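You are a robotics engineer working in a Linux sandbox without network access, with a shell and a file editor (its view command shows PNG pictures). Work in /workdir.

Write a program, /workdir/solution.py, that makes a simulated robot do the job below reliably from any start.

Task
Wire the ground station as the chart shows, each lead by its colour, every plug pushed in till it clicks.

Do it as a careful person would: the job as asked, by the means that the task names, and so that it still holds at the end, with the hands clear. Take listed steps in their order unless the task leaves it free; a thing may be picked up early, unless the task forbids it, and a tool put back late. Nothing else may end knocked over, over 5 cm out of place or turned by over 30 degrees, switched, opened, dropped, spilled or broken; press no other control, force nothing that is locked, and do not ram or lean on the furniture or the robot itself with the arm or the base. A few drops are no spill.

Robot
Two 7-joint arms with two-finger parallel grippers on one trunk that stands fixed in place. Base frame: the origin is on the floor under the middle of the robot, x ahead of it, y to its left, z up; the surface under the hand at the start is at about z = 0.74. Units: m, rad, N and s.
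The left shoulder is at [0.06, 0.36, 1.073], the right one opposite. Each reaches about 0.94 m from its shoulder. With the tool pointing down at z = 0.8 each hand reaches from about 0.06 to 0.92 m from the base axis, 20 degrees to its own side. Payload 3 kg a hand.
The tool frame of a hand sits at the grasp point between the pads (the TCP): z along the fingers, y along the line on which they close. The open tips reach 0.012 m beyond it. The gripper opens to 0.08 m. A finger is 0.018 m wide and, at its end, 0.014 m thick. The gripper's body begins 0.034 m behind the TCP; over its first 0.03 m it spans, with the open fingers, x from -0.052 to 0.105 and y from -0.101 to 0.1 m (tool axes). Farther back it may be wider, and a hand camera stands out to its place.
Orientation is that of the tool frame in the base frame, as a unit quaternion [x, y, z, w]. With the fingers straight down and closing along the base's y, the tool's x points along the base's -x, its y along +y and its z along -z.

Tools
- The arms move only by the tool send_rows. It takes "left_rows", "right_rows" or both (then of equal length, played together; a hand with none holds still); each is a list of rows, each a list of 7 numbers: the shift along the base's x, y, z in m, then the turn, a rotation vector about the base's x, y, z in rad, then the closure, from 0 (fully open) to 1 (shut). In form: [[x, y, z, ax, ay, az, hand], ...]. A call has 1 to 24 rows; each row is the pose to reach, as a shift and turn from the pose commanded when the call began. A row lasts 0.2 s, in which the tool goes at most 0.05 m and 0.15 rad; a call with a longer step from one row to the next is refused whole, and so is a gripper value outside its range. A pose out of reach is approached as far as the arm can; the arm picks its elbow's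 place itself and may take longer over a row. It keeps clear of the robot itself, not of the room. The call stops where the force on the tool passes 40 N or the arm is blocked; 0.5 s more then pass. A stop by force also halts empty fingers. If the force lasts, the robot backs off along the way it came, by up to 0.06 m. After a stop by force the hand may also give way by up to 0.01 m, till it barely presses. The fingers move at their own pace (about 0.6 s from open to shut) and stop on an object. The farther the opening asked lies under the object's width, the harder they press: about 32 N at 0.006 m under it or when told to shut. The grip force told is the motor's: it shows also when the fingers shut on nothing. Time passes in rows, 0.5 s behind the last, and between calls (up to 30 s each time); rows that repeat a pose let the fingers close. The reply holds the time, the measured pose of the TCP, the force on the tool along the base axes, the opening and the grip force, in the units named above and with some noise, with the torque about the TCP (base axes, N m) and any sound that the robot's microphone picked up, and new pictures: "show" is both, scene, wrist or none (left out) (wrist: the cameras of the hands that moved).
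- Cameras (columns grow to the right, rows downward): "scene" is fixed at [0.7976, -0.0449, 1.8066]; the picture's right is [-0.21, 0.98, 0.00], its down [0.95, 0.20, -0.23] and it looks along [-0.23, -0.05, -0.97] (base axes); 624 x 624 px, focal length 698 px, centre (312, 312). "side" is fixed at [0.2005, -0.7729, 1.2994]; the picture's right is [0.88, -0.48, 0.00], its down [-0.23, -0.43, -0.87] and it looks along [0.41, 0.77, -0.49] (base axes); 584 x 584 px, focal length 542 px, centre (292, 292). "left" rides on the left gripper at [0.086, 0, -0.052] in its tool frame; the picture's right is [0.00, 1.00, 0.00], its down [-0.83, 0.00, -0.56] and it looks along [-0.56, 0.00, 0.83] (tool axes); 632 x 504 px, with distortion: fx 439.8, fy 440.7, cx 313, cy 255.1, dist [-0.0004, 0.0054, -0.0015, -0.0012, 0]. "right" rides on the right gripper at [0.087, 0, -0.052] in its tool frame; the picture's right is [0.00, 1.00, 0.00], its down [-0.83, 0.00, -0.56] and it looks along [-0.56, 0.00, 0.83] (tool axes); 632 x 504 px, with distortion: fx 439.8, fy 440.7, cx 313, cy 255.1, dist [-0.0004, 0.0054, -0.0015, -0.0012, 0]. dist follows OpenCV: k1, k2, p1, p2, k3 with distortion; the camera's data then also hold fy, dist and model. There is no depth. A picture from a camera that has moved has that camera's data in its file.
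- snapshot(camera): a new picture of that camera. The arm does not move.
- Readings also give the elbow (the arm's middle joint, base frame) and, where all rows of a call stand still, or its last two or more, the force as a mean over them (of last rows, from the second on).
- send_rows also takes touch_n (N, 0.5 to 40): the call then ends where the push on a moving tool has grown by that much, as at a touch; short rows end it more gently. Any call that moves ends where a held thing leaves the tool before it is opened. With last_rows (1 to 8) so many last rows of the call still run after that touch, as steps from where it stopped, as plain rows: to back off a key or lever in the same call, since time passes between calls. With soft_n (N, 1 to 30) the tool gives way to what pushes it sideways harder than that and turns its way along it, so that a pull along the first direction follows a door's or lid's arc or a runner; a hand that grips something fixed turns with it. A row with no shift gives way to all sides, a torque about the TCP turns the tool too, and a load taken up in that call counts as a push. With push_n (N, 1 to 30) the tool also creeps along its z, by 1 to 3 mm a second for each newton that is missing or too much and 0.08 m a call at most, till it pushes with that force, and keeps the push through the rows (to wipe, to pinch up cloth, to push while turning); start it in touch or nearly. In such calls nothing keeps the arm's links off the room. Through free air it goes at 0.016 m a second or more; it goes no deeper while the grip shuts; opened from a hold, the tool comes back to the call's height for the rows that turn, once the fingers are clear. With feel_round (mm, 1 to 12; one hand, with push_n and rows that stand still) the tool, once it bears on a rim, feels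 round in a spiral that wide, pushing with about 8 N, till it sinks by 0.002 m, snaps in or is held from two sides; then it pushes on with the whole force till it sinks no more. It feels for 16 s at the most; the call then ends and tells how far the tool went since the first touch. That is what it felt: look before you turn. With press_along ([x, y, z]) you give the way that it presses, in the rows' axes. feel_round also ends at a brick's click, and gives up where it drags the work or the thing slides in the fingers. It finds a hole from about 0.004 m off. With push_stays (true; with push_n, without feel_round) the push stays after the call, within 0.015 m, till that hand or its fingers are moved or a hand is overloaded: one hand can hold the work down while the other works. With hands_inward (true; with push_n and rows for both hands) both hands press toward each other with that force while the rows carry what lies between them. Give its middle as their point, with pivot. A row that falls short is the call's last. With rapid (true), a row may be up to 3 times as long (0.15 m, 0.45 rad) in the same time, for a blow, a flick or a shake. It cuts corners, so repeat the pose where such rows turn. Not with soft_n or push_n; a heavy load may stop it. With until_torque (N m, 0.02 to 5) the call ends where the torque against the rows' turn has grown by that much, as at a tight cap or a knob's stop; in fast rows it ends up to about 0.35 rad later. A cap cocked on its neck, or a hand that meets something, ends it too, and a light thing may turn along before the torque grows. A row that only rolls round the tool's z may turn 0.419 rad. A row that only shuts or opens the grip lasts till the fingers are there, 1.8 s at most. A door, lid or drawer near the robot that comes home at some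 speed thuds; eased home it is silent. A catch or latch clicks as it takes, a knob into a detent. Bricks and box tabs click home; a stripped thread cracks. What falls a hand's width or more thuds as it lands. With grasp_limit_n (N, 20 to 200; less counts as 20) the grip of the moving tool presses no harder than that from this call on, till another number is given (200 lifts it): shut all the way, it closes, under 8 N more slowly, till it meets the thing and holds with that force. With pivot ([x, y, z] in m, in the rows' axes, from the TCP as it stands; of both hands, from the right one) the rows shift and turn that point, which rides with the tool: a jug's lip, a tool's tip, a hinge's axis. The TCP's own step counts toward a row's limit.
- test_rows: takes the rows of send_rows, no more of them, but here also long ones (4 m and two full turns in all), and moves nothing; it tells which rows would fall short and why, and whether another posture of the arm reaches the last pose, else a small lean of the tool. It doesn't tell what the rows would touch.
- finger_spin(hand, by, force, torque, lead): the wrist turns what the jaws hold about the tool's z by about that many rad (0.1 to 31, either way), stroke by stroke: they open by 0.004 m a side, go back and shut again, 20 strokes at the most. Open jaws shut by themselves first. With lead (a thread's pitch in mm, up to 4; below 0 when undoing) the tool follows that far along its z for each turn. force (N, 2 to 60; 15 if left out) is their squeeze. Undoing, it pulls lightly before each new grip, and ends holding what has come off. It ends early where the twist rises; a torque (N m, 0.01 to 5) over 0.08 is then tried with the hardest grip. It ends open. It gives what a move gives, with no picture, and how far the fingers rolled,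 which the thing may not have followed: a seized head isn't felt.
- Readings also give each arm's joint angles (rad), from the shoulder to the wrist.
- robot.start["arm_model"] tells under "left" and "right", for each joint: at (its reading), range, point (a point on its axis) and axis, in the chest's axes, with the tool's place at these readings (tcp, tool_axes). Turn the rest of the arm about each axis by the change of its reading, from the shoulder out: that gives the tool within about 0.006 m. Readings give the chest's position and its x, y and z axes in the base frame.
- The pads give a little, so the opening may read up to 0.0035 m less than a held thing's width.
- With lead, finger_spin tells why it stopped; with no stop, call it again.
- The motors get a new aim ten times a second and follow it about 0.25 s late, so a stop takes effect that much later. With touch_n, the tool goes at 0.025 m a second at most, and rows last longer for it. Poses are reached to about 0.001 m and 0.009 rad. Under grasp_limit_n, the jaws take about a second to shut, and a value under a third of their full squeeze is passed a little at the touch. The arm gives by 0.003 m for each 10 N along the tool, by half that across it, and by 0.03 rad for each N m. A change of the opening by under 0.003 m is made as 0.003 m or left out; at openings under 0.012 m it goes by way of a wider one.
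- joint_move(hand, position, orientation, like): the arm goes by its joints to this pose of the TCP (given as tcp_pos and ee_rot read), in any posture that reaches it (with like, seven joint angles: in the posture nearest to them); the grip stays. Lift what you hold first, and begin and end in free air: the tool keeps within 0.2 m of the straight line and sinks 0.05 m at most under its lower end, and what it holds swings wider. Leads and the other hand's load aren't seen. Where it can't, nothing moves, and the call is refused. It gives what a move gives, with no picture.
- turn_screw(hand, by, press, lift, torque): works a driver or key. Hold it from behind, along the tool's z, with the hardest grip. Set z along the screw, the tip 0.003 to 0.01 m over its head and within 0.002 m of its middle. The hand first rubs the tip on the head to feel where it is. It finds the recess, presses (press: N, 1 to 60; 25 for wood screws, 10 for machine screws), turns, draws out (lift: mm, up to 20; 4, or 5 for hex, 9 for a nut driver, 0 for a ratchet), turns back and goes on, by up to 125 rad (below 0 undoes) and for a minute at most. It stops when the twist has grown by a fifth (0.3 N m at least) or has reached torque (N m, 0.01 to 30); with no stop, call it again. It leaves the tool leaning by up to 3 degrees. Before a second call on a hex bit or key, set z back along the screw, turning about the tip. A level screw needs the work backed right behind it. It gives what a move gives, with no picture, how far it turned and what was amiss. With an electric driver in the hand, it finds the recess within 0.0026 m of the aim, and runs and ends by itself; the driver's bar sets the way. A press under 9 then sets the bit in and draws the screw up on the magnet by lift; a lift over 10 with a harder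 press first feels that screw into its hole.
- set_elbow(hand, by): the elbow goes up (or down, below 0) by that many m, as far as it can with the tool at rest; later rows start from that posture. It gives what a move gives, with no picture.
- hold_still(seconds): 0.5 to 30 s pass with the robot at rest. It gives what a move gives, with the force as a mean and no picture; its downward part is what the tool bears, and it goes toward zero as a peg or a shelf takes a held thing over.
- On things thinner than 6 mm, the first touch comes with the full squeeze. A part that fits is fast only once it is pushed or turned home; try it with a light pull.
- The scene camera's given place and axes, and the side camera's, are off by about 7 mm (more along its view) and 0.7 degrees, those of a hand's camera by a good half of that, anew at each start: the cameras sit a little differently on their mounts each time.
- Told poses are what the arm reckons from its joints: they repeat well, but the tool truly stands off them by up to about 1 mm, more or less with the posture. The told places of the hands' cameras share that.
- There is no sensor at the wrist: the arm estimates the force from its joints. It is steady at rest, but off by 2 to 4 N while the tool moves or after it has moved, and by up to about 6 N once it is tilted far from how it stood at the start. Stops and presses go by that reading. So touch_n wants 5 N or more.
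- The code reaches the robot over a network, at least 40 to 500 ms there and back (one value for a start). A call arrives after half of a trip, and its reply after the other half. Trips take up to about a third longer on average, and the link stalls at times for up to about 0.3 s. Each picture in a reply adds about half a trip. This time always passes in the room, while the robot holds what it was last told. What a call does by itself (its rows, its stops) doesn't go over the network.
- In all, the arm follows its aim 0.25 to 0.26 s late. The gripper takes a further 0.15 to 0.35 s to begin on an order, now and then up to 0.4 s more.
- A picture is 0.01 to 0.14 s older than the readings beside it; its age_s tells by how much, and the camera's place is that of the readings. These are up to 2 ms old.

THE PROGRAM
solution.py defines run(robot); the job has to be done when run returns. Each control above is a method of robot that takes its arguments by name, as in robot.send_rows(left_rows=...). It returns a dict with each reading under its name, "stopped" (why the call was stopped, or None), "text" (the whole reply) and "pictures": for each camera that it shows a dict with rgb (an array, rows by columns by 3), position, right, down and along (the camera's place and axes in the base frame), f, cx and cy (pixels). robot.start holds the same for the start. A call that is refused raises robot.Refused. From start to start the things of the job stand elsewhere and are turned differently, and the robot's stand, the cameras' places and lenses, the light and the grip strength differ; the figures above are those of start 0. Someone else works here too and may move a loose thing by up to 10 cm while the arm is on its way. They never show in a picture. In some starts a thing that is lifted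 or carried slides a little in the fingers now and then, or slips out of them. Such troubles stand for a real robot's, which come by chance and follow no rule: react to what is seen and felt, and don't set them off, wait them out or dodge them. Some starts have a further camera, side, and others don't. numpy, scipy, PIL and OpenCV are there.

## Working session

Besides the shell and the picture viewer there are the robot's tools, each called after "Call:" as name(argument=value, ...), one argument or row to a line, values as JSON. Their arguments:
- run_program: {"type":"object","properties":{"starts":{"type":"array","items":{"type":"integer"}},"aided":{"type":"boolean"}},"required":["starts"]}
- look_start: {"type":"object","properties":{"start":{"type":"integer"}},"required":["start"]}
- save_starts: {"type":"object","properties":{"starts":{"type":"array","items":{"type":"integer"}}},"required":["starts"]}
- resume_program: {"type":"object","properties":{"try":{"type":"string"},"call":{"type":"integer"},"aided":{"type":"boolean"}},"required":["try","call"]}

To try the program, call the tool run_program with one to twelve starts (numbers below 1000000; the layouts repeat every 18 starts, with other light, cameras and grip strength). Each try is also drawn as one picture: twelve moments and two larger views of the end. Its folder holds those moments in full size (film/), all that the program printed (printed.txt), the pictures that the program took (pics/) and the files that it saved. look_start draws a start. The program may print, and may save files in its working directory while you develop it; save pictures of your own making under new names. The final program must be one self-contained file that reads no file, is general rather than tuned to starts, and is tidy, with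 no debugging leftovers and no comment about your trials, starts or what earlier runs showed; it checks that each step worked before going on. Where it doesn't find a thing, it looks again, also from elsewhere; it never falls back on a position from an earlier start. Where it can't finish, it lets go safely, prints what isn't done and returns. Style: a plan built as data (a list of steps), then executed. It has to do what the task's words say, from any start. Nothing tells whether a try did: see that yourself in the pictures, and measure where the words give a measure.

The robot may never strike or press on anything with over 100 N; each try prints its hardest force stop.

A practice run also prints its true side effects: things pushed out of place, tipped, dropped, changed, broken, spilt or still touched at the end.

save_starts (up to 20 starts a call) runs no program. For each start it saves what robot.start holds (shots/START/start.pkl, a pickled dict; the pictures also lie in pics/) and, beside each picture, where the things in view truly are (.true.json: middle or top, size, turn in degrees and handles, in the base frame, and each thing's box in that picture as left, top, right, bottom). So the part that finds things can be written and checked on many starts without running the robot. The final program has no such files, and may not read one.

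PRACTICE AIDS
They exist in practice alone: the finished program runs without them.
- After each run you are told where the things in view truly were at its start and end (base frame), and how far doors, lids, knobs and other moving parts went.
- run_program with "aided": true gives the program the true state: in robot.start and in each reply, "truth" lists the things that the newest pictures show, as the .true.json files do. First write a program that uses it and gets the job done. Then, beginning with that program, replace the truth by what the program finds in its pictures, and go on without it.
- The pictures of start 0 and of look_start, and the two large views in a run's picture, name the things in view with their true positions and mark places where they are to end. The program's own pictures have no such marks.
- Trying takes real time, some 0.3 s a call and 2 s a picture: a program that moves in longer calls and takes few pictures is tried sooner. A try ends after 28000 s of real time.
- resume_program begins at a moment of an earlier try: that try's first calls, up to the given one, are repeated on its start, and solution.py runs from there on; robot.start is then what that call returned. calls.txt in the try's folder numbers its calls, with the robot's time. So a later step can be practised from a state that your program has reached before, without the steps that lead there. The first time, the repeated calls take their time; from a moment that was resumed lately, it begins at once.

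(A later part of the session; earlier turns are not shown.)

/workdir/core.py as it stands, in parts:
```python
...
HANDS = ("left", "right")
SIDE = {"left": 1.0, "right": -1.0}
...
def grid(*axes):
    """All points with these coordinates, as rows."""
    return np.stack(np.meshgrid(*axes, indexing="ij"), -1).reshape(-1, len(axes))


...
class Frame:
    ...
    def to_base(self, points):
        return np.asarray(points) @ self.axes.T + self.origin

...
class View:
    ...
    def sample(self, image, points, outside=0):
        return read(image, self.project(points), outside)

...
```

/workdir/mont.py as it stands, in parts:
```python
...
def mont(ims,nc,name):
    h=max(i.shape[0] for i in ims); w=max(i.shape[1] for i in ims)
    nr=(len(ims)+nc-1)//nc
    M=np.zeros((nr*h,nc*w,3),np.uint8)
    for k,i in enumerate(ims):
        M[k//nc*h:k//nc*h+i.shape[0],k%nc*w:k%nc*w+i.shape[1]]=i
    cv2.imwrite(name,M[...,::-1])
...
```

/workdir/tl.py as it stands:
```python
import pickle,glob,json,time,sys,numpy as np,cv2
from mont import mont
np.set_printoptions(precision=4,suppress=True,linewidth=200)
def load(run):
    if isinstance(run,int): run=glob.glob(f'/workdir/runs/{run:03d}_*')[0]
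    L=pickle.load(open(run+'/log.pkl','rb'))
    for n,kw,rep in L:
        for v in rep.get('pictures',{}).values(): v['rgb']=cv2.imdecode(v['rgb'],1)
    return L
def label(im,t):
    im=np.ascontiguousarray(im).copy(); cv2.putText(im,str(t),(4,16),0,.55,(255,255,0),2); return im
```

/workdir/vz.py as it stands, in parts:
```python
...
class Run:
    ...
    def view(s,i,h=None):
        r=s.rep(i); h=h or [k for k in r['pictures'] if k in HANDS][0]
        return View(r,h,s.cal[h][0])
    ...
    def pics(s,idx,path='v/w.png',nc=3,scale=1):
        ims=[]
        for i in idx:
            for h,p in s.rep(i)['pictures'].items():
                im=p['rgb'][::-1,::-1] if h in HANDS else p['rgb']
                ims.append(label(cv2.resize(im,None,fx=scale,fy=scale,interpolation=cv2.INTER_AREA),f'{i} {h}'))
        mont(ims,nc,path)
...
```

View /workdir/v/w.png

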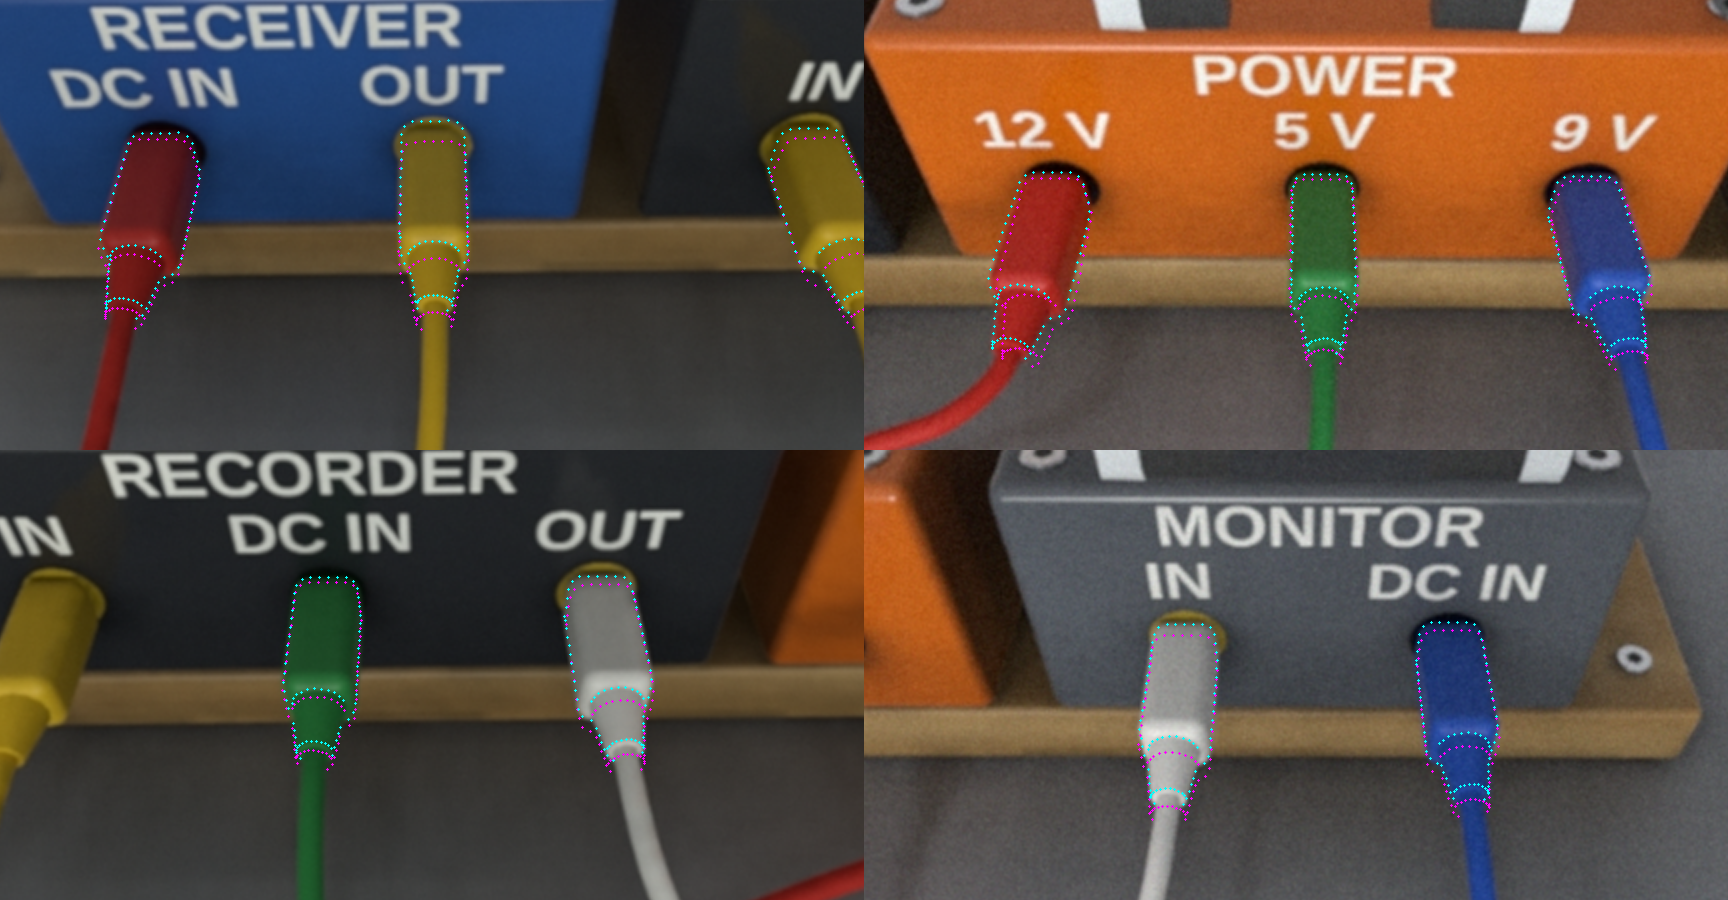

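```bash
cd /workdir && cat > m4.py <<'EOF'
from vz import *
for n in ('006_start0','007_start0','007_start9'):
    R=Run(n)
    T={}
    for l in R.L[-12:]:
        for t in l[2].get('truth',[]):
            if 'plug' in t['name'] and t['centre'][2]>0.77: T[round(t['centre'][1],2)]=t
    print(n,{h:(R.st[h].origin.round(4),round(R.st[h].yaw,4)) for h in HANDS})
    print([(t['name'][0],t['centre'][0],t['size'][2]) for k,t in sorted(T.items())[::-1]])
R=Run('007_start3')
print([l for l in R.L[128][2]['text'].split('\n') if 'left' in l][:8])
R.pics([123,127,173,179],nc=3,scale=0.8)
EOF
python3 m4.py
```

```text
006_start0 {'left': (array([ 0.7407, -0.0406,  0.7398]), np.float64(0.0044)), 'right': (array([ 0.7388, -0.0413,  0.7395]), np.float64(-0.0004))}
[('r', 0.726, 0.048), ('y', 0.725, 0.052), ('y', 0.725, 0.052), ('g', 0.725, 0.048), ('r', 0.725, 0.048), ('r', 0.716, 0.048), ('g', 0.725, 0.048), ('b', 0.726, 0.048), ('b', 0.724, 0.048)]
007_start0 {'left': (array([ 0.7402, -0.0408,  0.7396]), np.float64(0.002)), 'right': (array([ 0.7388, -0.0412,  0.7395]), np.float64(-0.001))}
[('r', 0.726, 0.048), ('y', 0.728, 0.052), ('y', 0.728, 0.052), ('g', 0.726, 0.048), ('w', 0.728, 0.052), ('r', 0.725, 0.048), ('g', 0.726, 0.048), ('b', 0.726, 0.048), ('w', 0.728, 0.052), ('b', 0.725, 0.048)]
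007_start9 {'left': (array([0.64  , 0.0587, 0.7398]), np.float64(0.0004)), 'right': (array([0.6394, 0.0588, 0.7398]), np.float64(-0.0002))}
[('r', 0.626, 0.048), ('y', 0.628, 0.052), ('y', 0.628, 0.052), ('g', 0.626, 0.048), ('w', 0.628, 0.052), ('r', 0.626, 0.048), ('g', 0.626, 0.048), ('b', 0.626, 0.048), ('w', 0.628, 0.052), ('b', 0.626, 0.048)]
['left_tcp_pos: [0.6599, 0.3377, 0.7571]', 'left_ee_rot: [0.776, 0.63, -0.025, 0.018]', 'left_force: [0.4, 2.5, -0.1]', 'left_moment: [-0.17, -0.01, 0.07]', 'left_width: 0.0117', 'left_finger_force: 23.8', 'left_joint angles: [-0.646, 0.857, 0.667, 1.927, -0.759, 0.651, -1.288]', 'left_elbow: [0.3152, 0.489, 1.2309]']
```

View /workdir/v/w.png

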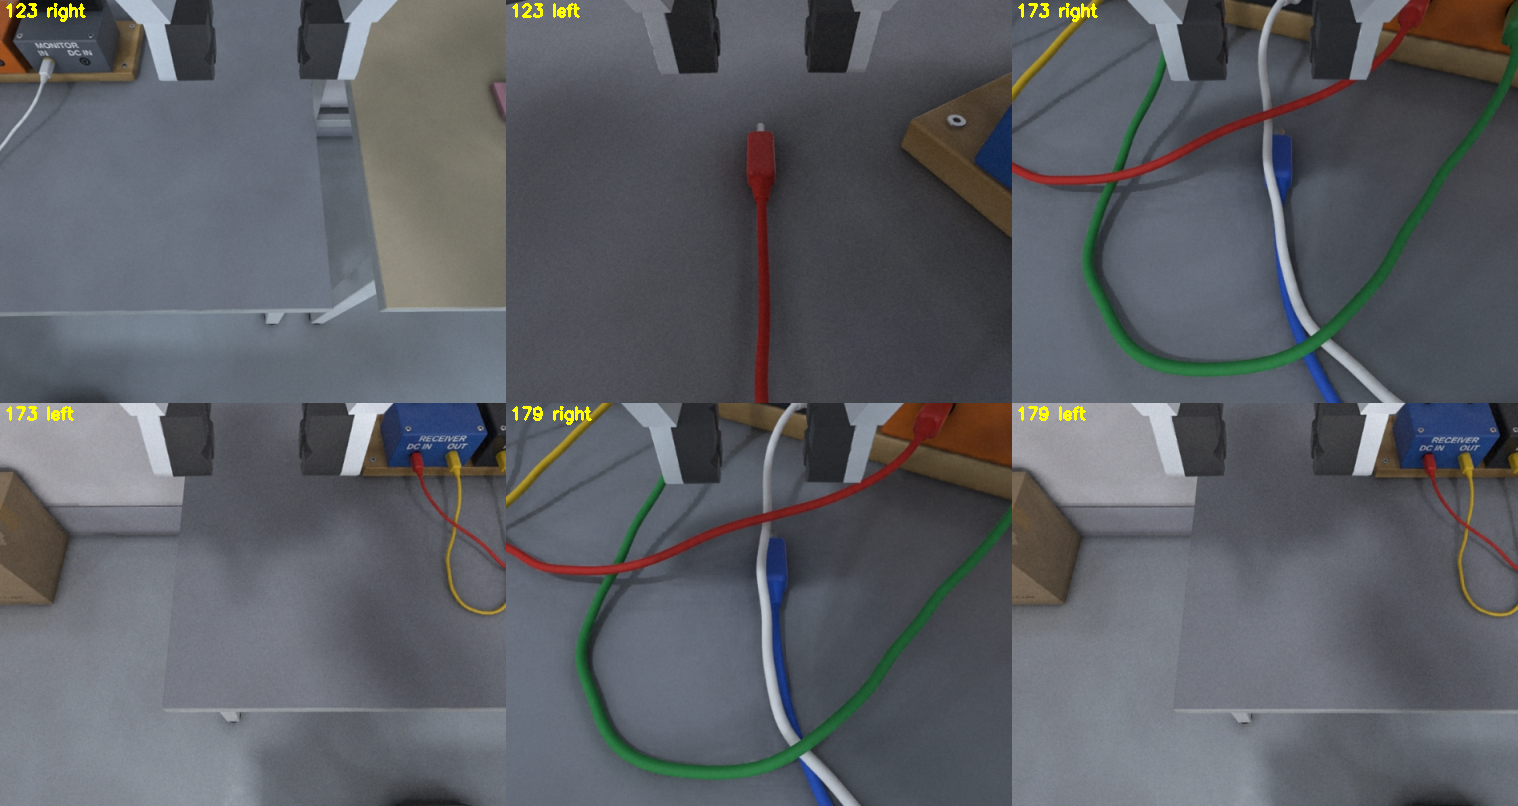

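```bash
cd /workdir && cat > m4.py <<'EOF'
from vz import *
for n in ('006_start0','007_start0'):
    R=Run(n); last={}
    for i,l in enumerate(R.L):
        for t in l[2].get('truth',[]):
            if 'plug' in t['name'] and t['centre'][2]>0.778 and t['centre'][0]>0.718:
                k=(t['name'][0],round(t['centre'][1]/0.026))
                if last.get(k)!=t['centre'][0]: print(i,k,t['centre'],t['yaw'],t['tilt'],end=' | '); last[k]=t['centre'][0]
        if l[2].get('heard'): print(f"<{i} {l[2]['heard']}>",end=' ')
    print('\n')
EOF
python3 m4.py
```

```text
14 ('y', 7) [0.728, 0.169, 0.782] -90.0 89 | <14 snap> <15 pop> <26 snap> 36 ('y', 4) [0.728, 0.097, 0.782] -90.0 90 | <36 snap> 46 ('b', -12) [0.726, -0.304, 0.782] -90.0 89 | <46 snap> 56 ('b', -7) [0.726, -0.179, 0.782] -90.0 90 | <56 snap> 133 ('b', -12) [0.725, -0.304, 0.78] -90.0 97 | 136 ('b', -12) [0.724, -0.304, 0.783] -90.0 88 | 202 ('g', -5) [0.725, -0.127, 0.783] -90.0 87 | <202 snap> 212 ('g', 2) [0.725, 0.045, 0.784] -90.0 85 | <212 snap> 218 ('y', 7) [0.727, 0.169, 0.779] -90.0 98 | 247 ('r', 8) [0.726, 0.221, 0.782] -90.0 90 | <247 snap> 264 ('y', 6) [0.726, 0.168, 0.784] -86.0 85 | 264 ('y', 4) [0.726, 0.095, 0.785] -86.0 80 | 266 ('y', 7) [0.725, 0.169, 0.782] -89.0 90 | 266 ('y', 4) [0.725, 0.097, 0.782] -90.0 90 | 272 ('r', -3) [0.726, -0.075, 0.783] -90.0 87 | <272 snap> 273 ('r', -3) [0.725, -0.075, 0.783] -90.0 88 | 

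36 ('r', -3) [0.726, -0.075, 0.782] -90.0 89 | <36 snap> 56 ('r', 8) [0.726, 0.221, 0.782] -90.0 90 | <56 snap> 67 ('y', 7) [0.728, 0.169, 0.782] -89.0 90 | <67 snap> 68 ('r', -3) [0.725, -0.073, 0.782] -96.0 90 | 78 ('y', 4) [0.728, 0.097, 0.782] -90.0 90 | <78 snap> 90 ('g', 2) [0.726, 0.045, 0.782] -90.0 89 | <90 snap> 101 ('g', -5) [0.726, -0.127, 0.782] -90.0 90 | <101 snap> 122 ('w', 0) [0.728, -0.007, 0.782] -90.0 89 | <122 snap> 132 ('w', -10) [0.728, -0.252, 0.782] -90.0 90 | <132 snap> 143 ('b', -12) [0.722, -0.304, 0.784] -90.0 85 | 146 ('b', -12) [0.725, -0.304, 0.783] -90.0 87 | <146 snap> 157 ('b', -7) [0.726, -0.179, 0.782] -90.0 89 | <157 snap> 
```

```bash
cd /workdir && cat > top.py <<'EOF'
from vz import *
def top(R,i,res=0.0013,w=0.012,us=(0.08,-0.36),vs=(0.48,-0.48)):
    U=np.arange(us[0],us[1],-res); V=np.arange(vs[0],vs[1],-res); G=grid(U,V,[w]).reshape(len(U),len(V),3)
    out=np.zeros((len(U),len(V),3),np.float32)
    for h in HANDS:
        if h not in R.L[i][2]['pictures']: continue
        v=R.view(i,h); im=v.sample(v.rgb,R.st[h].to_base(G))
        m=(im.sum(2)>0)&((G[...,1]*SIDE[h]>0)|(out.sum(2)==0))
        out[m]=im[m]
    out=np.clip(out*1.3,0,255).astype(np.uint8)
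    for u in (-0.1,-0.2,-0.3): out[int((us[0]-u)/res),::6]=255
    return out
def surveys(R): return [e[1] for e in R.E if e[0]=='survey']
if __name__=='__main__':
    ims=[]
    for a in sys.argv[1:]:
        n,*idx=a.split(':'); R=Run(n); S=surveys(R)
        for k in idx:
            i=S[int(k)] if int(k)<0 else min(S,key=lambda s:abs(s-int(k)))
            ims.append(label(top(R,i),f'{n} {i}'))
    mont(ims,2,'v/w.png')
EOF
python3 top.py 007_start0:150:115 007_start3:46:157 007_start9:115:160 007_start15:131:65
```

```text
(no output)
```

View /workdir/v/w.png

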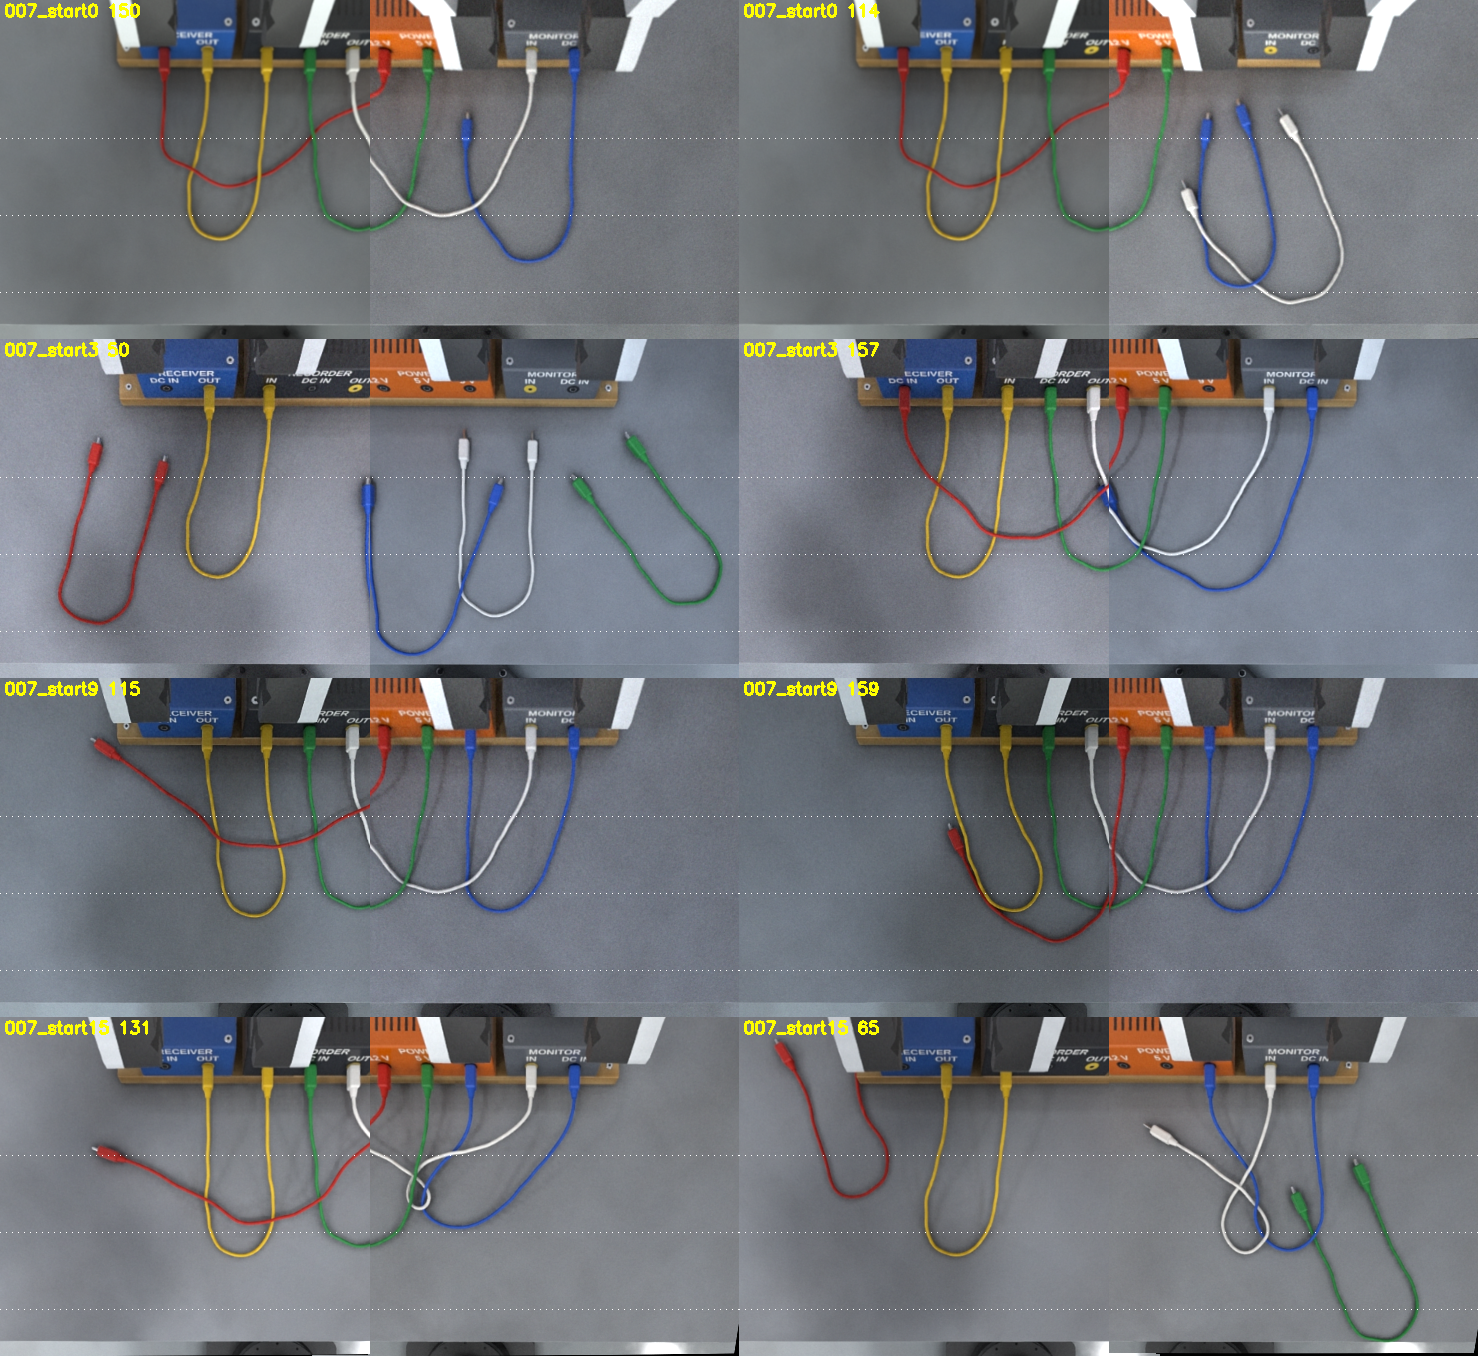

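```bash
cd /workdir && ls && wc -l src/*.py && cat build.sh && cat src/a_base.py src/b_view.py
```

```text
build.sh
cal.pkl
core.py
exb.py
explore_base.py
geo.pkl
geo.py
geo2.py
held.pkl
lay.pkl
m2.py
m3.py
m4.py
m5.py
m6.py
mont.py
pics
runs
shots
solution.py
src
src_v1
start0
t1.py
t2.py
t3.py
t4.py
tl.py
top.py
tr.py
v
vz.py
  103 src/a_base.py
  100 src/b_view.py
  160 src/c_station.py
   67 src/d_chart.py
   80 src/dev.py
  204 src/e_leads.py
   16 src/exp_survey.py
   67 src/f_raised.py
  125 src/g_grips.py
   49 src/h_order.py
  107 src/m_arms.py
  347 src/p_job.py
   44 src/z_main.py
 1469 total
#!/bin/bash
# usage: build.sh [dev|final] [main file]
cd /workdir
cat src/[a-y]_*.py ${2:-src/z_main.py} > core.py
if [ "$1" = final ]; then cp core.py solution.py; else cat core.py src/dev.py > solution.py; fi
python3 -c "import ast;ast.parse(open('/workdir/solution.py').read())"
"""Wire the ground station as its chart shows.

The hand cameras are calibrated on the fingers and the sockets, the chart is
read, and a list of steps is made from it. Each plug is then found, pulled clear
if it is hemmed in, taken from above, measured in the fingers and pushed home.

Units are m, rad, N and s. A hand pose is (x, y, z, yaw, pitch): at yaw and
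pitch 0 the fingers point down, and a pitch above 0 swings them forward.
Station coordinates run into the units (u), to the left (v) and up from the
table (w), from the middle of the row of sockets.
"""
import functools
import itertools
from collections import namedtuple
from dataclasses import dataclass

import cv2
import numpy as np
from scipy.optimize import least_squares, minimize
from scipy.spatial.transform import Rotation

HANDS = ("left", "right")
SIDE = {"left": 1.0, "right": -1.0}
TABLE_Z = 0.74
OPEN = 0.08
UP = np.array([0.0, 0.0, 1.0])
deg = np.radians

# The station: each unit with its colour, its ends in v and its sockets, from left to right.
Unit = namedtuple("Unit", "name colour left right sockets")
Socket = namedtuple("Socket", "name v kind")
UNITS = (
    Unit("RECEIVER", "blue", 0.2915, 0.1780, (("DC IN", 0.2625, "barrel"), ("OUT", 0.2105, "jack"))),
    Unit("RECORDER", "dark", 0.1655, 0.0075,
         (("IN", 0.1385, "jack"), ("DC IN", 0.0865, "barrel"), ("OUT", 0.0345, "jack"))),
    Unit("POWER", "orange", -0.0040, -0.1665,
         (("12 V", -0.0335, "barrel"), ("5 V", -0.0855, "barrel"), ("9 V", -0.1375, "barrel"))),
    Unit("MONITOR", "dark", -0.1795, -0.2935, (("IN", -0.2105, "jack"), ("DC IN", -0.2625, "barrel"))),
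)
SOCKETS = tuple(Socket(f"{unit.name} {name}", v, kind) for unit in UNITS for name, v, kind in unit.sockets)
SOCKET_HEIGHT = 0.042
UNIT_HEIGHT, UNIT_DEPTH = 0.078, 0.080
BOARD_HEIGHT = 0.020
# The part of the table where leads may lie, as (lowest, highest) corners in u and v.
TABLE = np.array([[-0.340, -0.590], [0.120, 0.590]])
# What stands in a hand's way, as (lowest, highest) corners: the board, the units, the aerials and the screen.
STATION_BOXES = np.array([[[-0.002, -0.323, 0.0], [0.120, 0.323, BOARD_HEIGHT]],
                          [[0.0, -0.294, 0.0], [UNIT_DEPTH, 0.292, UNIT_HEIGHT]],
                          [[0.044, 0.188, 0.0], [0.078, 0.282, 0.152]],
                          [[0.052, -0.294, 0.0], [0.085, -0.179, 0.155]]])

# The leads' colours, each with its hue and the span around it in degrees; white is told by its brightness.
HUES = {"red": (358, 14), "yellow": (48, 11), "green": (132, 40), "blue": (226, 26)}
COLOURS = (*HUES, "white")
# A plug, from the middle of its square body: pin ahead, boot and cable behind.
PLUG_HALF_LENGTH, PLUG_HALF_WIDTH, BOOT_END = 0.014, 0.006, -0.024
PIN_LENGTH = {"barrel": 0.010, "jack": 0.014}
COLLAR = {"barrel": 0.0013, "jack": 0.0028}     # how far a socket stands out from its unit
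CABLE_RADIUS = 0.0019


class Trouble(Exception):
    """Something that a step needs can't be found or done."""


def heading(yaw):
    return np.array([np.cos(yaw), np.sin(yaw), 0.0])


def wrap(angle):
    return (angle + np.pi) % (2 * np.pi) - np.pi


def tool_axes(yaw, pitch):
    """The tool frame's axes, as columns in the base frame."""
    return Rotation.from_euler("ZY", [yaw, np.pi - pitch]).as_matrix()


def grid(*axes):
    """All points with these coordinates, as rows."""
    return np.stack(np.meshgrid(*axes, indexing="ij"), -1).reshape(-1, len(axes))


@dataclass
class Frame:
    """A level frame: its origin in the base frame and its turn about the vertical."""
    origin: np.ndarray
    yaw: float

    @property
    def axes(self):
        c, s = np.cos(self.yaw), np.sin(self.yaw)
        return np.array([[c, -s, 0.0], [s, c, 0.0], [0.0, 0.0, 1.0]])

    def to_base(self, points):
        return np.asarray(points) @ self.axes.T + self.origin

    def to_local(self, points):
        return (np.asarray(points) - self.origin) @ self.axes

    def pose(self, u, v, w, yaw=0.0, pitch=0.0):
        return np.array([*self.to_base([u, v, w]), self.yaw + yaw, pitch])


# ---------------------------------------------------------------- pictures

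class View:
    """A hand camera's picture. `mount` is the camera's error: a turn and a shift in its own axes."""

    def __init__(self, reply, hand, mount):
        picture = reply["pictures"][hand]
        self.hand = hand
        self.rgb = np.asarray(picture["rgb"])[..., :3]
        self.focal = np.array([picture["f"], picture.get("fy", picture["f"])])
        self.centre = np.array([picture["cx"], picture["cy"]]) - 0.5
        self.dist = np.asarray(picture.get("dist", np.zeros(5)), float)
        told = np.column_stack([picture[name] for name in ("right", "down", "along")])
        self.told_axes = Rotation.from_matrix(told).as_matrix()
        self.told_position = np.asarray(picture["position"], float)
        self.tcp = np.asarray(reply[f"{hand}_tcp_pos"], float)
        self.tool = Rotation.from_quat(reply[f"{hand}_ee_rot"]).as_matrix()
        self.opening = reply[f"{hand}_width"]
        self.set_mount(mount)

    def set_mount(self, mount):
        self.axes = self.told_axes @ Rotation.from_rotvec(mount[:3]).as_matrix()
        self.position = self.told_position + self.told_axes @ mount[3:]

    def from_tool(self, points):
        return np.asarray(points) @ self.tool.T + self.tcp

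    def project(self, points):
        local = (np.asarray(points) - self.position) @ self.axes
        x, y = np.moveaxis(np.clip(local[..., :2] / np.maximum(local[..., 2:], 1e-3), -3, 3), -1, 0)
        k1, k2, p1, p2, k3 = self.dist
        r2 = np.minimum(x * x + y * y, 1.5)
        gain = 1 + r2 * (k1 + r2 * (k2 + r2 * k3))
        return np.stack([x * gain + 2 * p1 * x * y + p2 * (r2 + 2 * x * x),
                         y * gain + 2 * p2 * x * y + p1 * (r2 + 2 * y * y)], -1) * self.focal + self.centre

    def rays(self, pixels):
        flat = (np.asarray(pixels) - self.centre) / self.focal
        return np.concatenate([flat, np.ones_like(flat[..., :1])], -1) @ self.axes.T

    def on_level(self, pixels, z):
        """Where the rays through these pixels come down to the height z."""
        rays = self.rays(pixels)
        return self.position + rays * (z - self.position[2]) / np.minimum(rays[..., 2:], -0.02)

    def sample(self, image, points, outside=0):
        return read(image, self.project(points), outside)

    def cover(self, solids, margin=0):
        """The pixels that these convex solids, given by their corners, would take up."""
        mask = np.zeros(self.rgb.shape[:2], np.uint8)
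        for corners in solids:
            cv2.fillConvexPoly(mask, cv2.convexHull(np.round(self.project(corners)).astype(np.int32)), 1)
        return cv2.dilate(mask, np.ones((2 * margin + 1,) * 2, np.uint8)) > 0

    def fingers(self, margin=4):
        """The pixels that the fingers hide."""
        half = self.opening / 2
        solids = []
        for side in (1, -1):
            tip = grid([-0.009, 0.009], side * (half + np.array([0.0, 0.0135])), [-0.0065, 0.011])
            neck = grid([-0.0095, 0.0095], side * (half + np.array([0.0075, 0.018])), [-0.005])
            root = grid([-0.011, 0.012], side * (half + np.array([0.020, 0.037])), [-0.026])
            solids += [self.from_tool(tip), self.from_tool(np.vstack([neck, root]))]
        return self.cover(solids, margin)

    def balanced(self):
        """The picture, smoothed and with its greys made neutral, in the range 0 to 1."""
        image = cv2.GaussianBlur(self.rgb.astype(np.float32) / 255, (0, 0), 0.7)
        pixels = image[::4, ::4].reshape(-1, 3)
        pale = pixels[np.ptp(pixels, axis=1) < 0.35 * pixels.max(axis=1)]
        grey = np.median(pale / (pale.mean(axis=1, keepdims=True) + 1e-6), axis=0) if len(pale) else 1.0
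        return (image / grey).astype(np.float32)


def read(image, pixels, outside=0):
    """The image's values at these pixel positions, interpolated."""
    pixels = np.asarray(pixels, np.float32)
    count = pixels.size // 2
    padded = np.resize(pixels, (-(-count // 512), 512, 2))
    values = cv2.remap(np.asarray(image, np.float32), padded, None, cv2.INTER_LINEAR,
                       borderMode=cv2.BORDER_CONSTANT, borderValue=(outside,) * 4)
    return values.reshape(-1, *image.shape[2:])[:count].reshape(pixels.shape[:-1] + image.shape[2:])


def hue_mask(hsv, hue, span, saturation):
    return (np.abs((hsv[..., 0] - hue + 180) % 360 - 180) < span) & (hsv[..., 1] > saturation)


def paint_masks(view):
    """The pixels that have the colours of the blue and the orange unit."""
    hsv = cv2.cvtColor(view.balanced(), cv2.COLOR_RGB2HSV)
    return {"blue": hue_mask(hsv, 220, 22, 0.35), "orange": hue_mask(hsv, 22, 11, 0.55)}


def peak_offset(before, at, after):
    """Where the parabola through three evenly spaced values peaks, from the middle one."""
    return 0.5 * (before - after) / np.minimum(before - 2 * at + after, -1e-9)
```

```bash
cd /workdir && cat src/c_station.py src/d_chart.py
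```

```text
# ---------------------------------------------------------------- station and calibration

def unit_points(unit):
    """Points on a unit's top and front, and points just beside it, in station coordinates."""
    across = np.linspace(unit.right + 0.004, unit.left - 0.004, 12)
    deep = np.linspace(0.004, UNIT_DEPTH - 0.004, 7)
    inside = np.vstack([grid(deep, across, [UNIT_HEIGHT]), grid([0.0], across, [0.024, 0.032, 0.052])])
    outside = np.vstack([grid([UNIT_DEPTH + 0.005], across, [UNIT_HEIGHT]),
                         grid([0.0], across, [BOARD_HEIGHT - 0.007]),
                         grid(deep, [unit.right - 0.007, unit.left + 0.007], [UNIT_HEIGHT])])
    return inside, outside


def find_station(views):
    """The station's frame to within about a centimetre, from its coloured units, or None."""
    painted = [unit for unit in UNITS if unit.colour != "dark"]
    masks = [paint_masks(view) for view in views]
    evidence = []
    for view, mask in zip(views, masks):
        hidden = view.fingers(margin=25)
        for unit in painted:
            image = cv2.GaussianBlur(np.where(hidden, 0, 2.0 * mask[unit.colour] - 1).astype(np.float32), (0, 0), 2)
            evidence.append((view, image, *unit_points(unit)))

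    def score(guess):
        frame = Frame(np.array([guess[0], guess[1], TABLE_Z]), guess[2])
        return sum(view.sample(image, frame.to_base(inside)).mean()
                   - 0.5 * view.sample(image, frame.to_base(outside)).mean()
                   - 0.5 * np.abs(view.sample(image, frame.to_base(outside))).mean()
                   for view, image, inside, outside in evidence)

    guesses = []
    for view, mask in zip(views, masks):
        for unit in painted:
            _, _, stats, centres = cv2.connectedComponentsWithStats(mask[unit.colour].astype(np.uint8))
            for centre in centres[1:][stats[1:, cv2.CC_STAT_AREA] > 1500]:
                spot = view.on_level(centre, TABLE_Z + UNIT_HEIGHT)
                for yaw in deg([-30, -15, 0, 15, 30]):
                    origin = Frame(spot, yaw).to_base([-0.025, -(unit.left + unit.right) / 2, 0])
                    guesses.append(np.array([origin[0], origin[1], yaw]))
    if not guesses:
        return None
    moves = np.vstack([np.zeros(3), np.diag([1, 1, 3.0]), -np.diag([1, 1, 3.0])])
    climbed = []
    for guess in sorted(guesses, key=score)[-4:]:
        for step in (0.02, 0.01, 0.005, 0.0025):
            for _ in range(12):
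                better = max(guess + step * moves, key=score)
                if np.array_equal(better, guess):
                    break
                guess = better
        climbed.append(guess)
    best = max(climbed, key=score)
    return Frame(np.array([best[0], best[1], TABLE_Z]), best[2]) if score(best) > 0.8 else None


def ring_template(kind, offsets):
    """A socket's look, as weights over these offsets from its middle, and the colour mix it shows in."""
    radius = np.hypot(*np.meshgrid(offsets, offsets))
    if kind == "jack":
        shape = np.clip(0.5 + np.minimum(radius - 0.0029, 0.0075 - radius) / 0.0008, 0, 1)
        return shape, radius < 0.0100, np.array([0.5, 0.5, -1.0])
    return np.exp(-0.5 * ((radius - 0.0037) / 0.0006) ** 2), radius < 0.0066, np.array([0.2, 0.4, 0.4])


def spot_socket(view, station, socket, reach):
    """The pixel at which an empty socket shows, within `reach` of where it is expected, or None."""
    step, half = 0.0003, 34
    count = half + int(reach / step)
    offsets = np.arange(-count, count + 1) * step
    face = station.to_base(grid([0.0], socket.v + offsets, SOCKET_HEIGHT + offsets)).reshape(len(offsets), -1, 3)
    shape, support, mix = ring_template(socket.kind, np.arange(-half, half + 1) * step)
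    patch = view.sample(view.rgb @ mix, face)
    match = np.nan_to_num(cv2.matchTemplate(patch, shape.astype(np.float32), cv2.TM_CCOEFF_NORMED,
                                            mask=support.astype(np.float32)), nan=0, posinf=0, neginf=0)
    i, j = np.unravel_index(match.argmax(), match.shape)
    if match[i, j] < 0.75 or min(i, j) == 0 or max(i, j) == len(match) - 1:
        return None
    if view.sample(view.fingers(margin=6), face[i:i + 2 * half, j:j + 2 * half], outside=1).any():
        return None
    return view.project(station.to_base([
        0.0, socket.v + offsets[i + half] + step * peak_offset(*match[i - 1:i + 2, j]),
        SOCKET_HEIGHT + offsets[j + half] + step * peak_offset(*match[i, j - 1:j + 2])]))


# The two straight borders between a finger's black pad and its white back, in tool axes
# and outward from the pad's face.
PAD_BORDERS = np.array([[[0.0088, 0.0092, -0.0035], [0.0088, 0.0092, 0.0085]],
                        [[0.0075, 0.0078, -0.0058], [-0.0065, 0.0078, -0.0058]]])


def pad_borders(view):
    """The ends of the fingers' four borders in the picture, as they are expected."""
    ends = [(PAD_BORDERS + [0, view.opening / 2, 0]) * [1, side, 1] for side in (1, -1)]
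    return view.project(view.from_tool(np.concatenate(ends)))


def outward_normals(ends):
    along = ends[:, 1] - ends[:, 0]
    normals = np.column_stack([along[:, 1], -along[:, 0]]) / np.linalg.norm(along, axis=1)[:, None]
    return normals * (np.sign(normals[:, 0]) * [1, 1, -1, -1])[:, None]


def spot_pad_borders(view):
    """Points on the fingers' four borders as the picture shows them, or None."""
    image = np.log(cv2.GaussianBlur(view.rgb.mean(axis=2).astype(np.float32), (0, 0), 0.8) + 20)
    ends = pad_borders(view)
    normals = outward_normals(ends)[:, None]
    points = ends[:, :1] + np.linspace(0, 1, 12)[:, None] * (ends[:, 1:] - ends[:, :1])
    shifts = grid(*[np.arange(-60, 61, 1.5)] * 2)[:, None, None]
    for finger in (slice(0, 2), slice(2, 4)):
        moved = points[finger] + shifts
        rise = read(image, moved + 2.5 * normals[finger], 9) - read(image, moved - 2.5 * normals[finger], 9)
        total = np.where(np.abs(rise) < 3, rise, 0).mean(axis=2).min(axis=1)
        if total.max() < 0.35:
            return None
        points[finger] += shifts[total.argmax()]
    steps = np.arange(-5, 5.1, 0.5)
    profile = np.exp(read(image, points[:, :, None] + steps[:, None] * normals[:, :, None]))
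    rise = profile[..., 2:] - profile[..., :-2]
    weight = np.maximum(rise - 0.4 * rise.max(axis=2, keepdims=True), 1e-6)
    return points + ((weight @ steps[1:-1]) / weight.sum(axis=2))[..., None] * normals


def border_misses(view, points):
    ends = pad_borders(view)
    return ((points - ends[:, :1]) * outward_normals(ends)[:, None]).sum(axis=2).ravel()


def calibrate(views, station):
    """Fit one camera's mount, and the station as that arm reckons it, to its pictures of sockets and fingers."""
    borders = [(view, points) for view in views if (points := spot_pad_borders(view)) is not None]
    centres = np.array([[0.0, socket.v, SOCKET_HEIGHT] for socket in SOCKETS])
    prior = np.array([0, 0, 0, 0, 0, 0, *station.origin, station.yaw])
    spread = np.array([0.008, 0.008, 0.008, 0.005, 0.005, 0.005, 0.02, 0.02, 0.004, 0.03])

    def apply(change):
        values = prior + spread * change
        for view in views:
            view.set_mount(values[:6])
        return values[:6], Frame(values[6:9], values[9])

    def misses(change, sightings):
        _, frame = apply(change)
        return np.concatenate([change] + [0.7 * border_misses(view, points) for view, points in borders]
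                              + [1.2 * (view.project(frame.to_base(centres[i])) - pixel)
                                 for view, i, pixel in sightings])

    change, sightings = np.zeros(len(prior)), []
    for reach in (0.016, 0.004, 0.002, None):
        change = least_squares(misses, change, loss="soft_l1", args=(sightings,)).x
        mount, frame = apply(change)
        if reach:
            sightings = [(view, i, pixel) for view in views for i, socket in enumerate(SOCKETS)
                         if (pixel := spot_socket(view, frame, socket, reach)) is not None]
    good = [i for view, i, pixel in sightings
            if np.linalg.norm(view.project(frame.to_base(centres[i])) - pixel) < 3]
    return (mount, frame) if len(good) >= 10 and len(set(good)) >= 5 and len(borders) >= 2 else None


# ---------------------------------------------------------------- chart

def chart_blocks(view, station, hsv):
    """The chart's unit blocks that show whole, each as its colour and its corners (lower two first, left first)."""
    paper = cv2.dilate(hsv[..., 2], np.ones((61, 61), np.uint8))
    ink = (hsv[..., 2] < 0.74 * paper) | (hsv[..., 1] > 0.35)
    _, labels, stats, _ = cv2.connectedComponentsWithStats((~ink).astype(np.uint8), connectivity=4)
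    ink |= (stats[:, cv2.CC_STAT_AREA] < 350)[labels]
    hidden = view.fingers() | view.cover([station.to_base(grid(*box.T)) for box in STATION_BOXES])
    hidden[[0, -1]] = hidden[:, [0, -1]] = True
    solid = cv2.morphologyEx((ink & ~hidden).astype(np.uint8), cv2.MORPH_OPEN, np.ones((15, 15), np.uint8))
    near_hidden = cv2.dilate(hidden.astype(np.uint8), np.ones((5, 5), np.uint8))
    for contour in cv2.findContours(solid, cv2.RETR_EXTERNAL, cv2.CHAIN_APPROX_NONE)[0]:
        if not 1500 < cv2.contourArea(contour) < 25000 or read(near_hidden, contour[:, 0]).any():
            continue
        box = cv2.boxPoints(cv2.minAreaRect(contour))
        # The hand cameras' pictures stand on their heads: columns grow to the left, rows upward.
        corners = box[(box @ np.array([[1, -1], [-1, -1], [1, 1], [-1, 1]]).T).argmax(axis=0)]
        weights = grid(*[np.linspace(0.05, 0.95, 12)] * 2)
        hue, saturation, _ = np.median(read(hsv, np.round(block_points(corners, weights))), axis=0)
        yield "dark" if saturation < 0.4 else "blue" if 190 < hue < 250 else "orange", corners


def block_points(corners, places):
    """Pixels for places given as shares of a block's width and height, from its lower left corner."""
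    x, y = places[..., :1], places[..., 1:]
    return (corners[0] * (1 - x) + corners[1] * x) * (1 - y) + (corners[2] * (1 - x) + corners[3] * x) * y


def wires_below(image, corners, count):
    """The colours of `count` evenly spaced wires that leave a block at its foot, or None."""
    colours = []
    for port in range(count):
        places = grid((port + np.linspace(0.05, 0.95, 46)) / count, np.linspace(-0.24, -0.10, 6)).reshape(46, 6, 2)
        strip = read(image, block_points(corners, places)).mean(axis=1)
        hsv = cv2.cvtColor(strip[None], cv2.COLOR_RGB2HSV)[0]
        shade = strip.mean(axis=1) / np.median(strip.mean(axis=1))
        marked = np.flatnonzero((shade < 0.88) | (hsv[:, 1] > 0.35))
        if len(marked) < 2 or marked[0] < 8 or marked[-1] > 37 or marked[-1] - marked[0] < 4:
            return None
        counts = {colour: hue_mask(hsv, hue, span + 8, 0.35).sum() for colour, (hue, span) in HUES.items()}
        colour = max(counts, key=counts.get)
        if counts[colour] < 3:
            colour = "white"
            if shade[marked[0]:marked[-1]].max() < 0.9:
                return None
        colours.append(colour)
    return tuple(colours)


def read_chart(views, station):
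    """The lead colour that the chart gives each socket, or None if it can't be read in full."""
    readings = {unit: [] for unit in UNITS}
    for view in views:
        image = view.balanced()
        for colour, corners in chart_blocks(view, station, cv2.cvtColor(image, cv2.COLOR_RGB2HSV)):
            for unit in UNITS:
                if unit.colour == colour and (wires := wires_below(image, corners, len(unit.sockets))):
                    readings[unit].append(wires)
    if not all(readings.values()):
        return None
    colours = [colour for found in readings.values() for colour in max(found, key=found.count)]
    wiring = dict(zip(SOCKETS, colours))
    kinds = [[socket.kind for socket in SOCKETS if wiring[socket] == colour] for colour in set(colours)]
    return wiring if all(len(pair) == 2 and pair[0] == pair[1] for pair in kinds) else None
```

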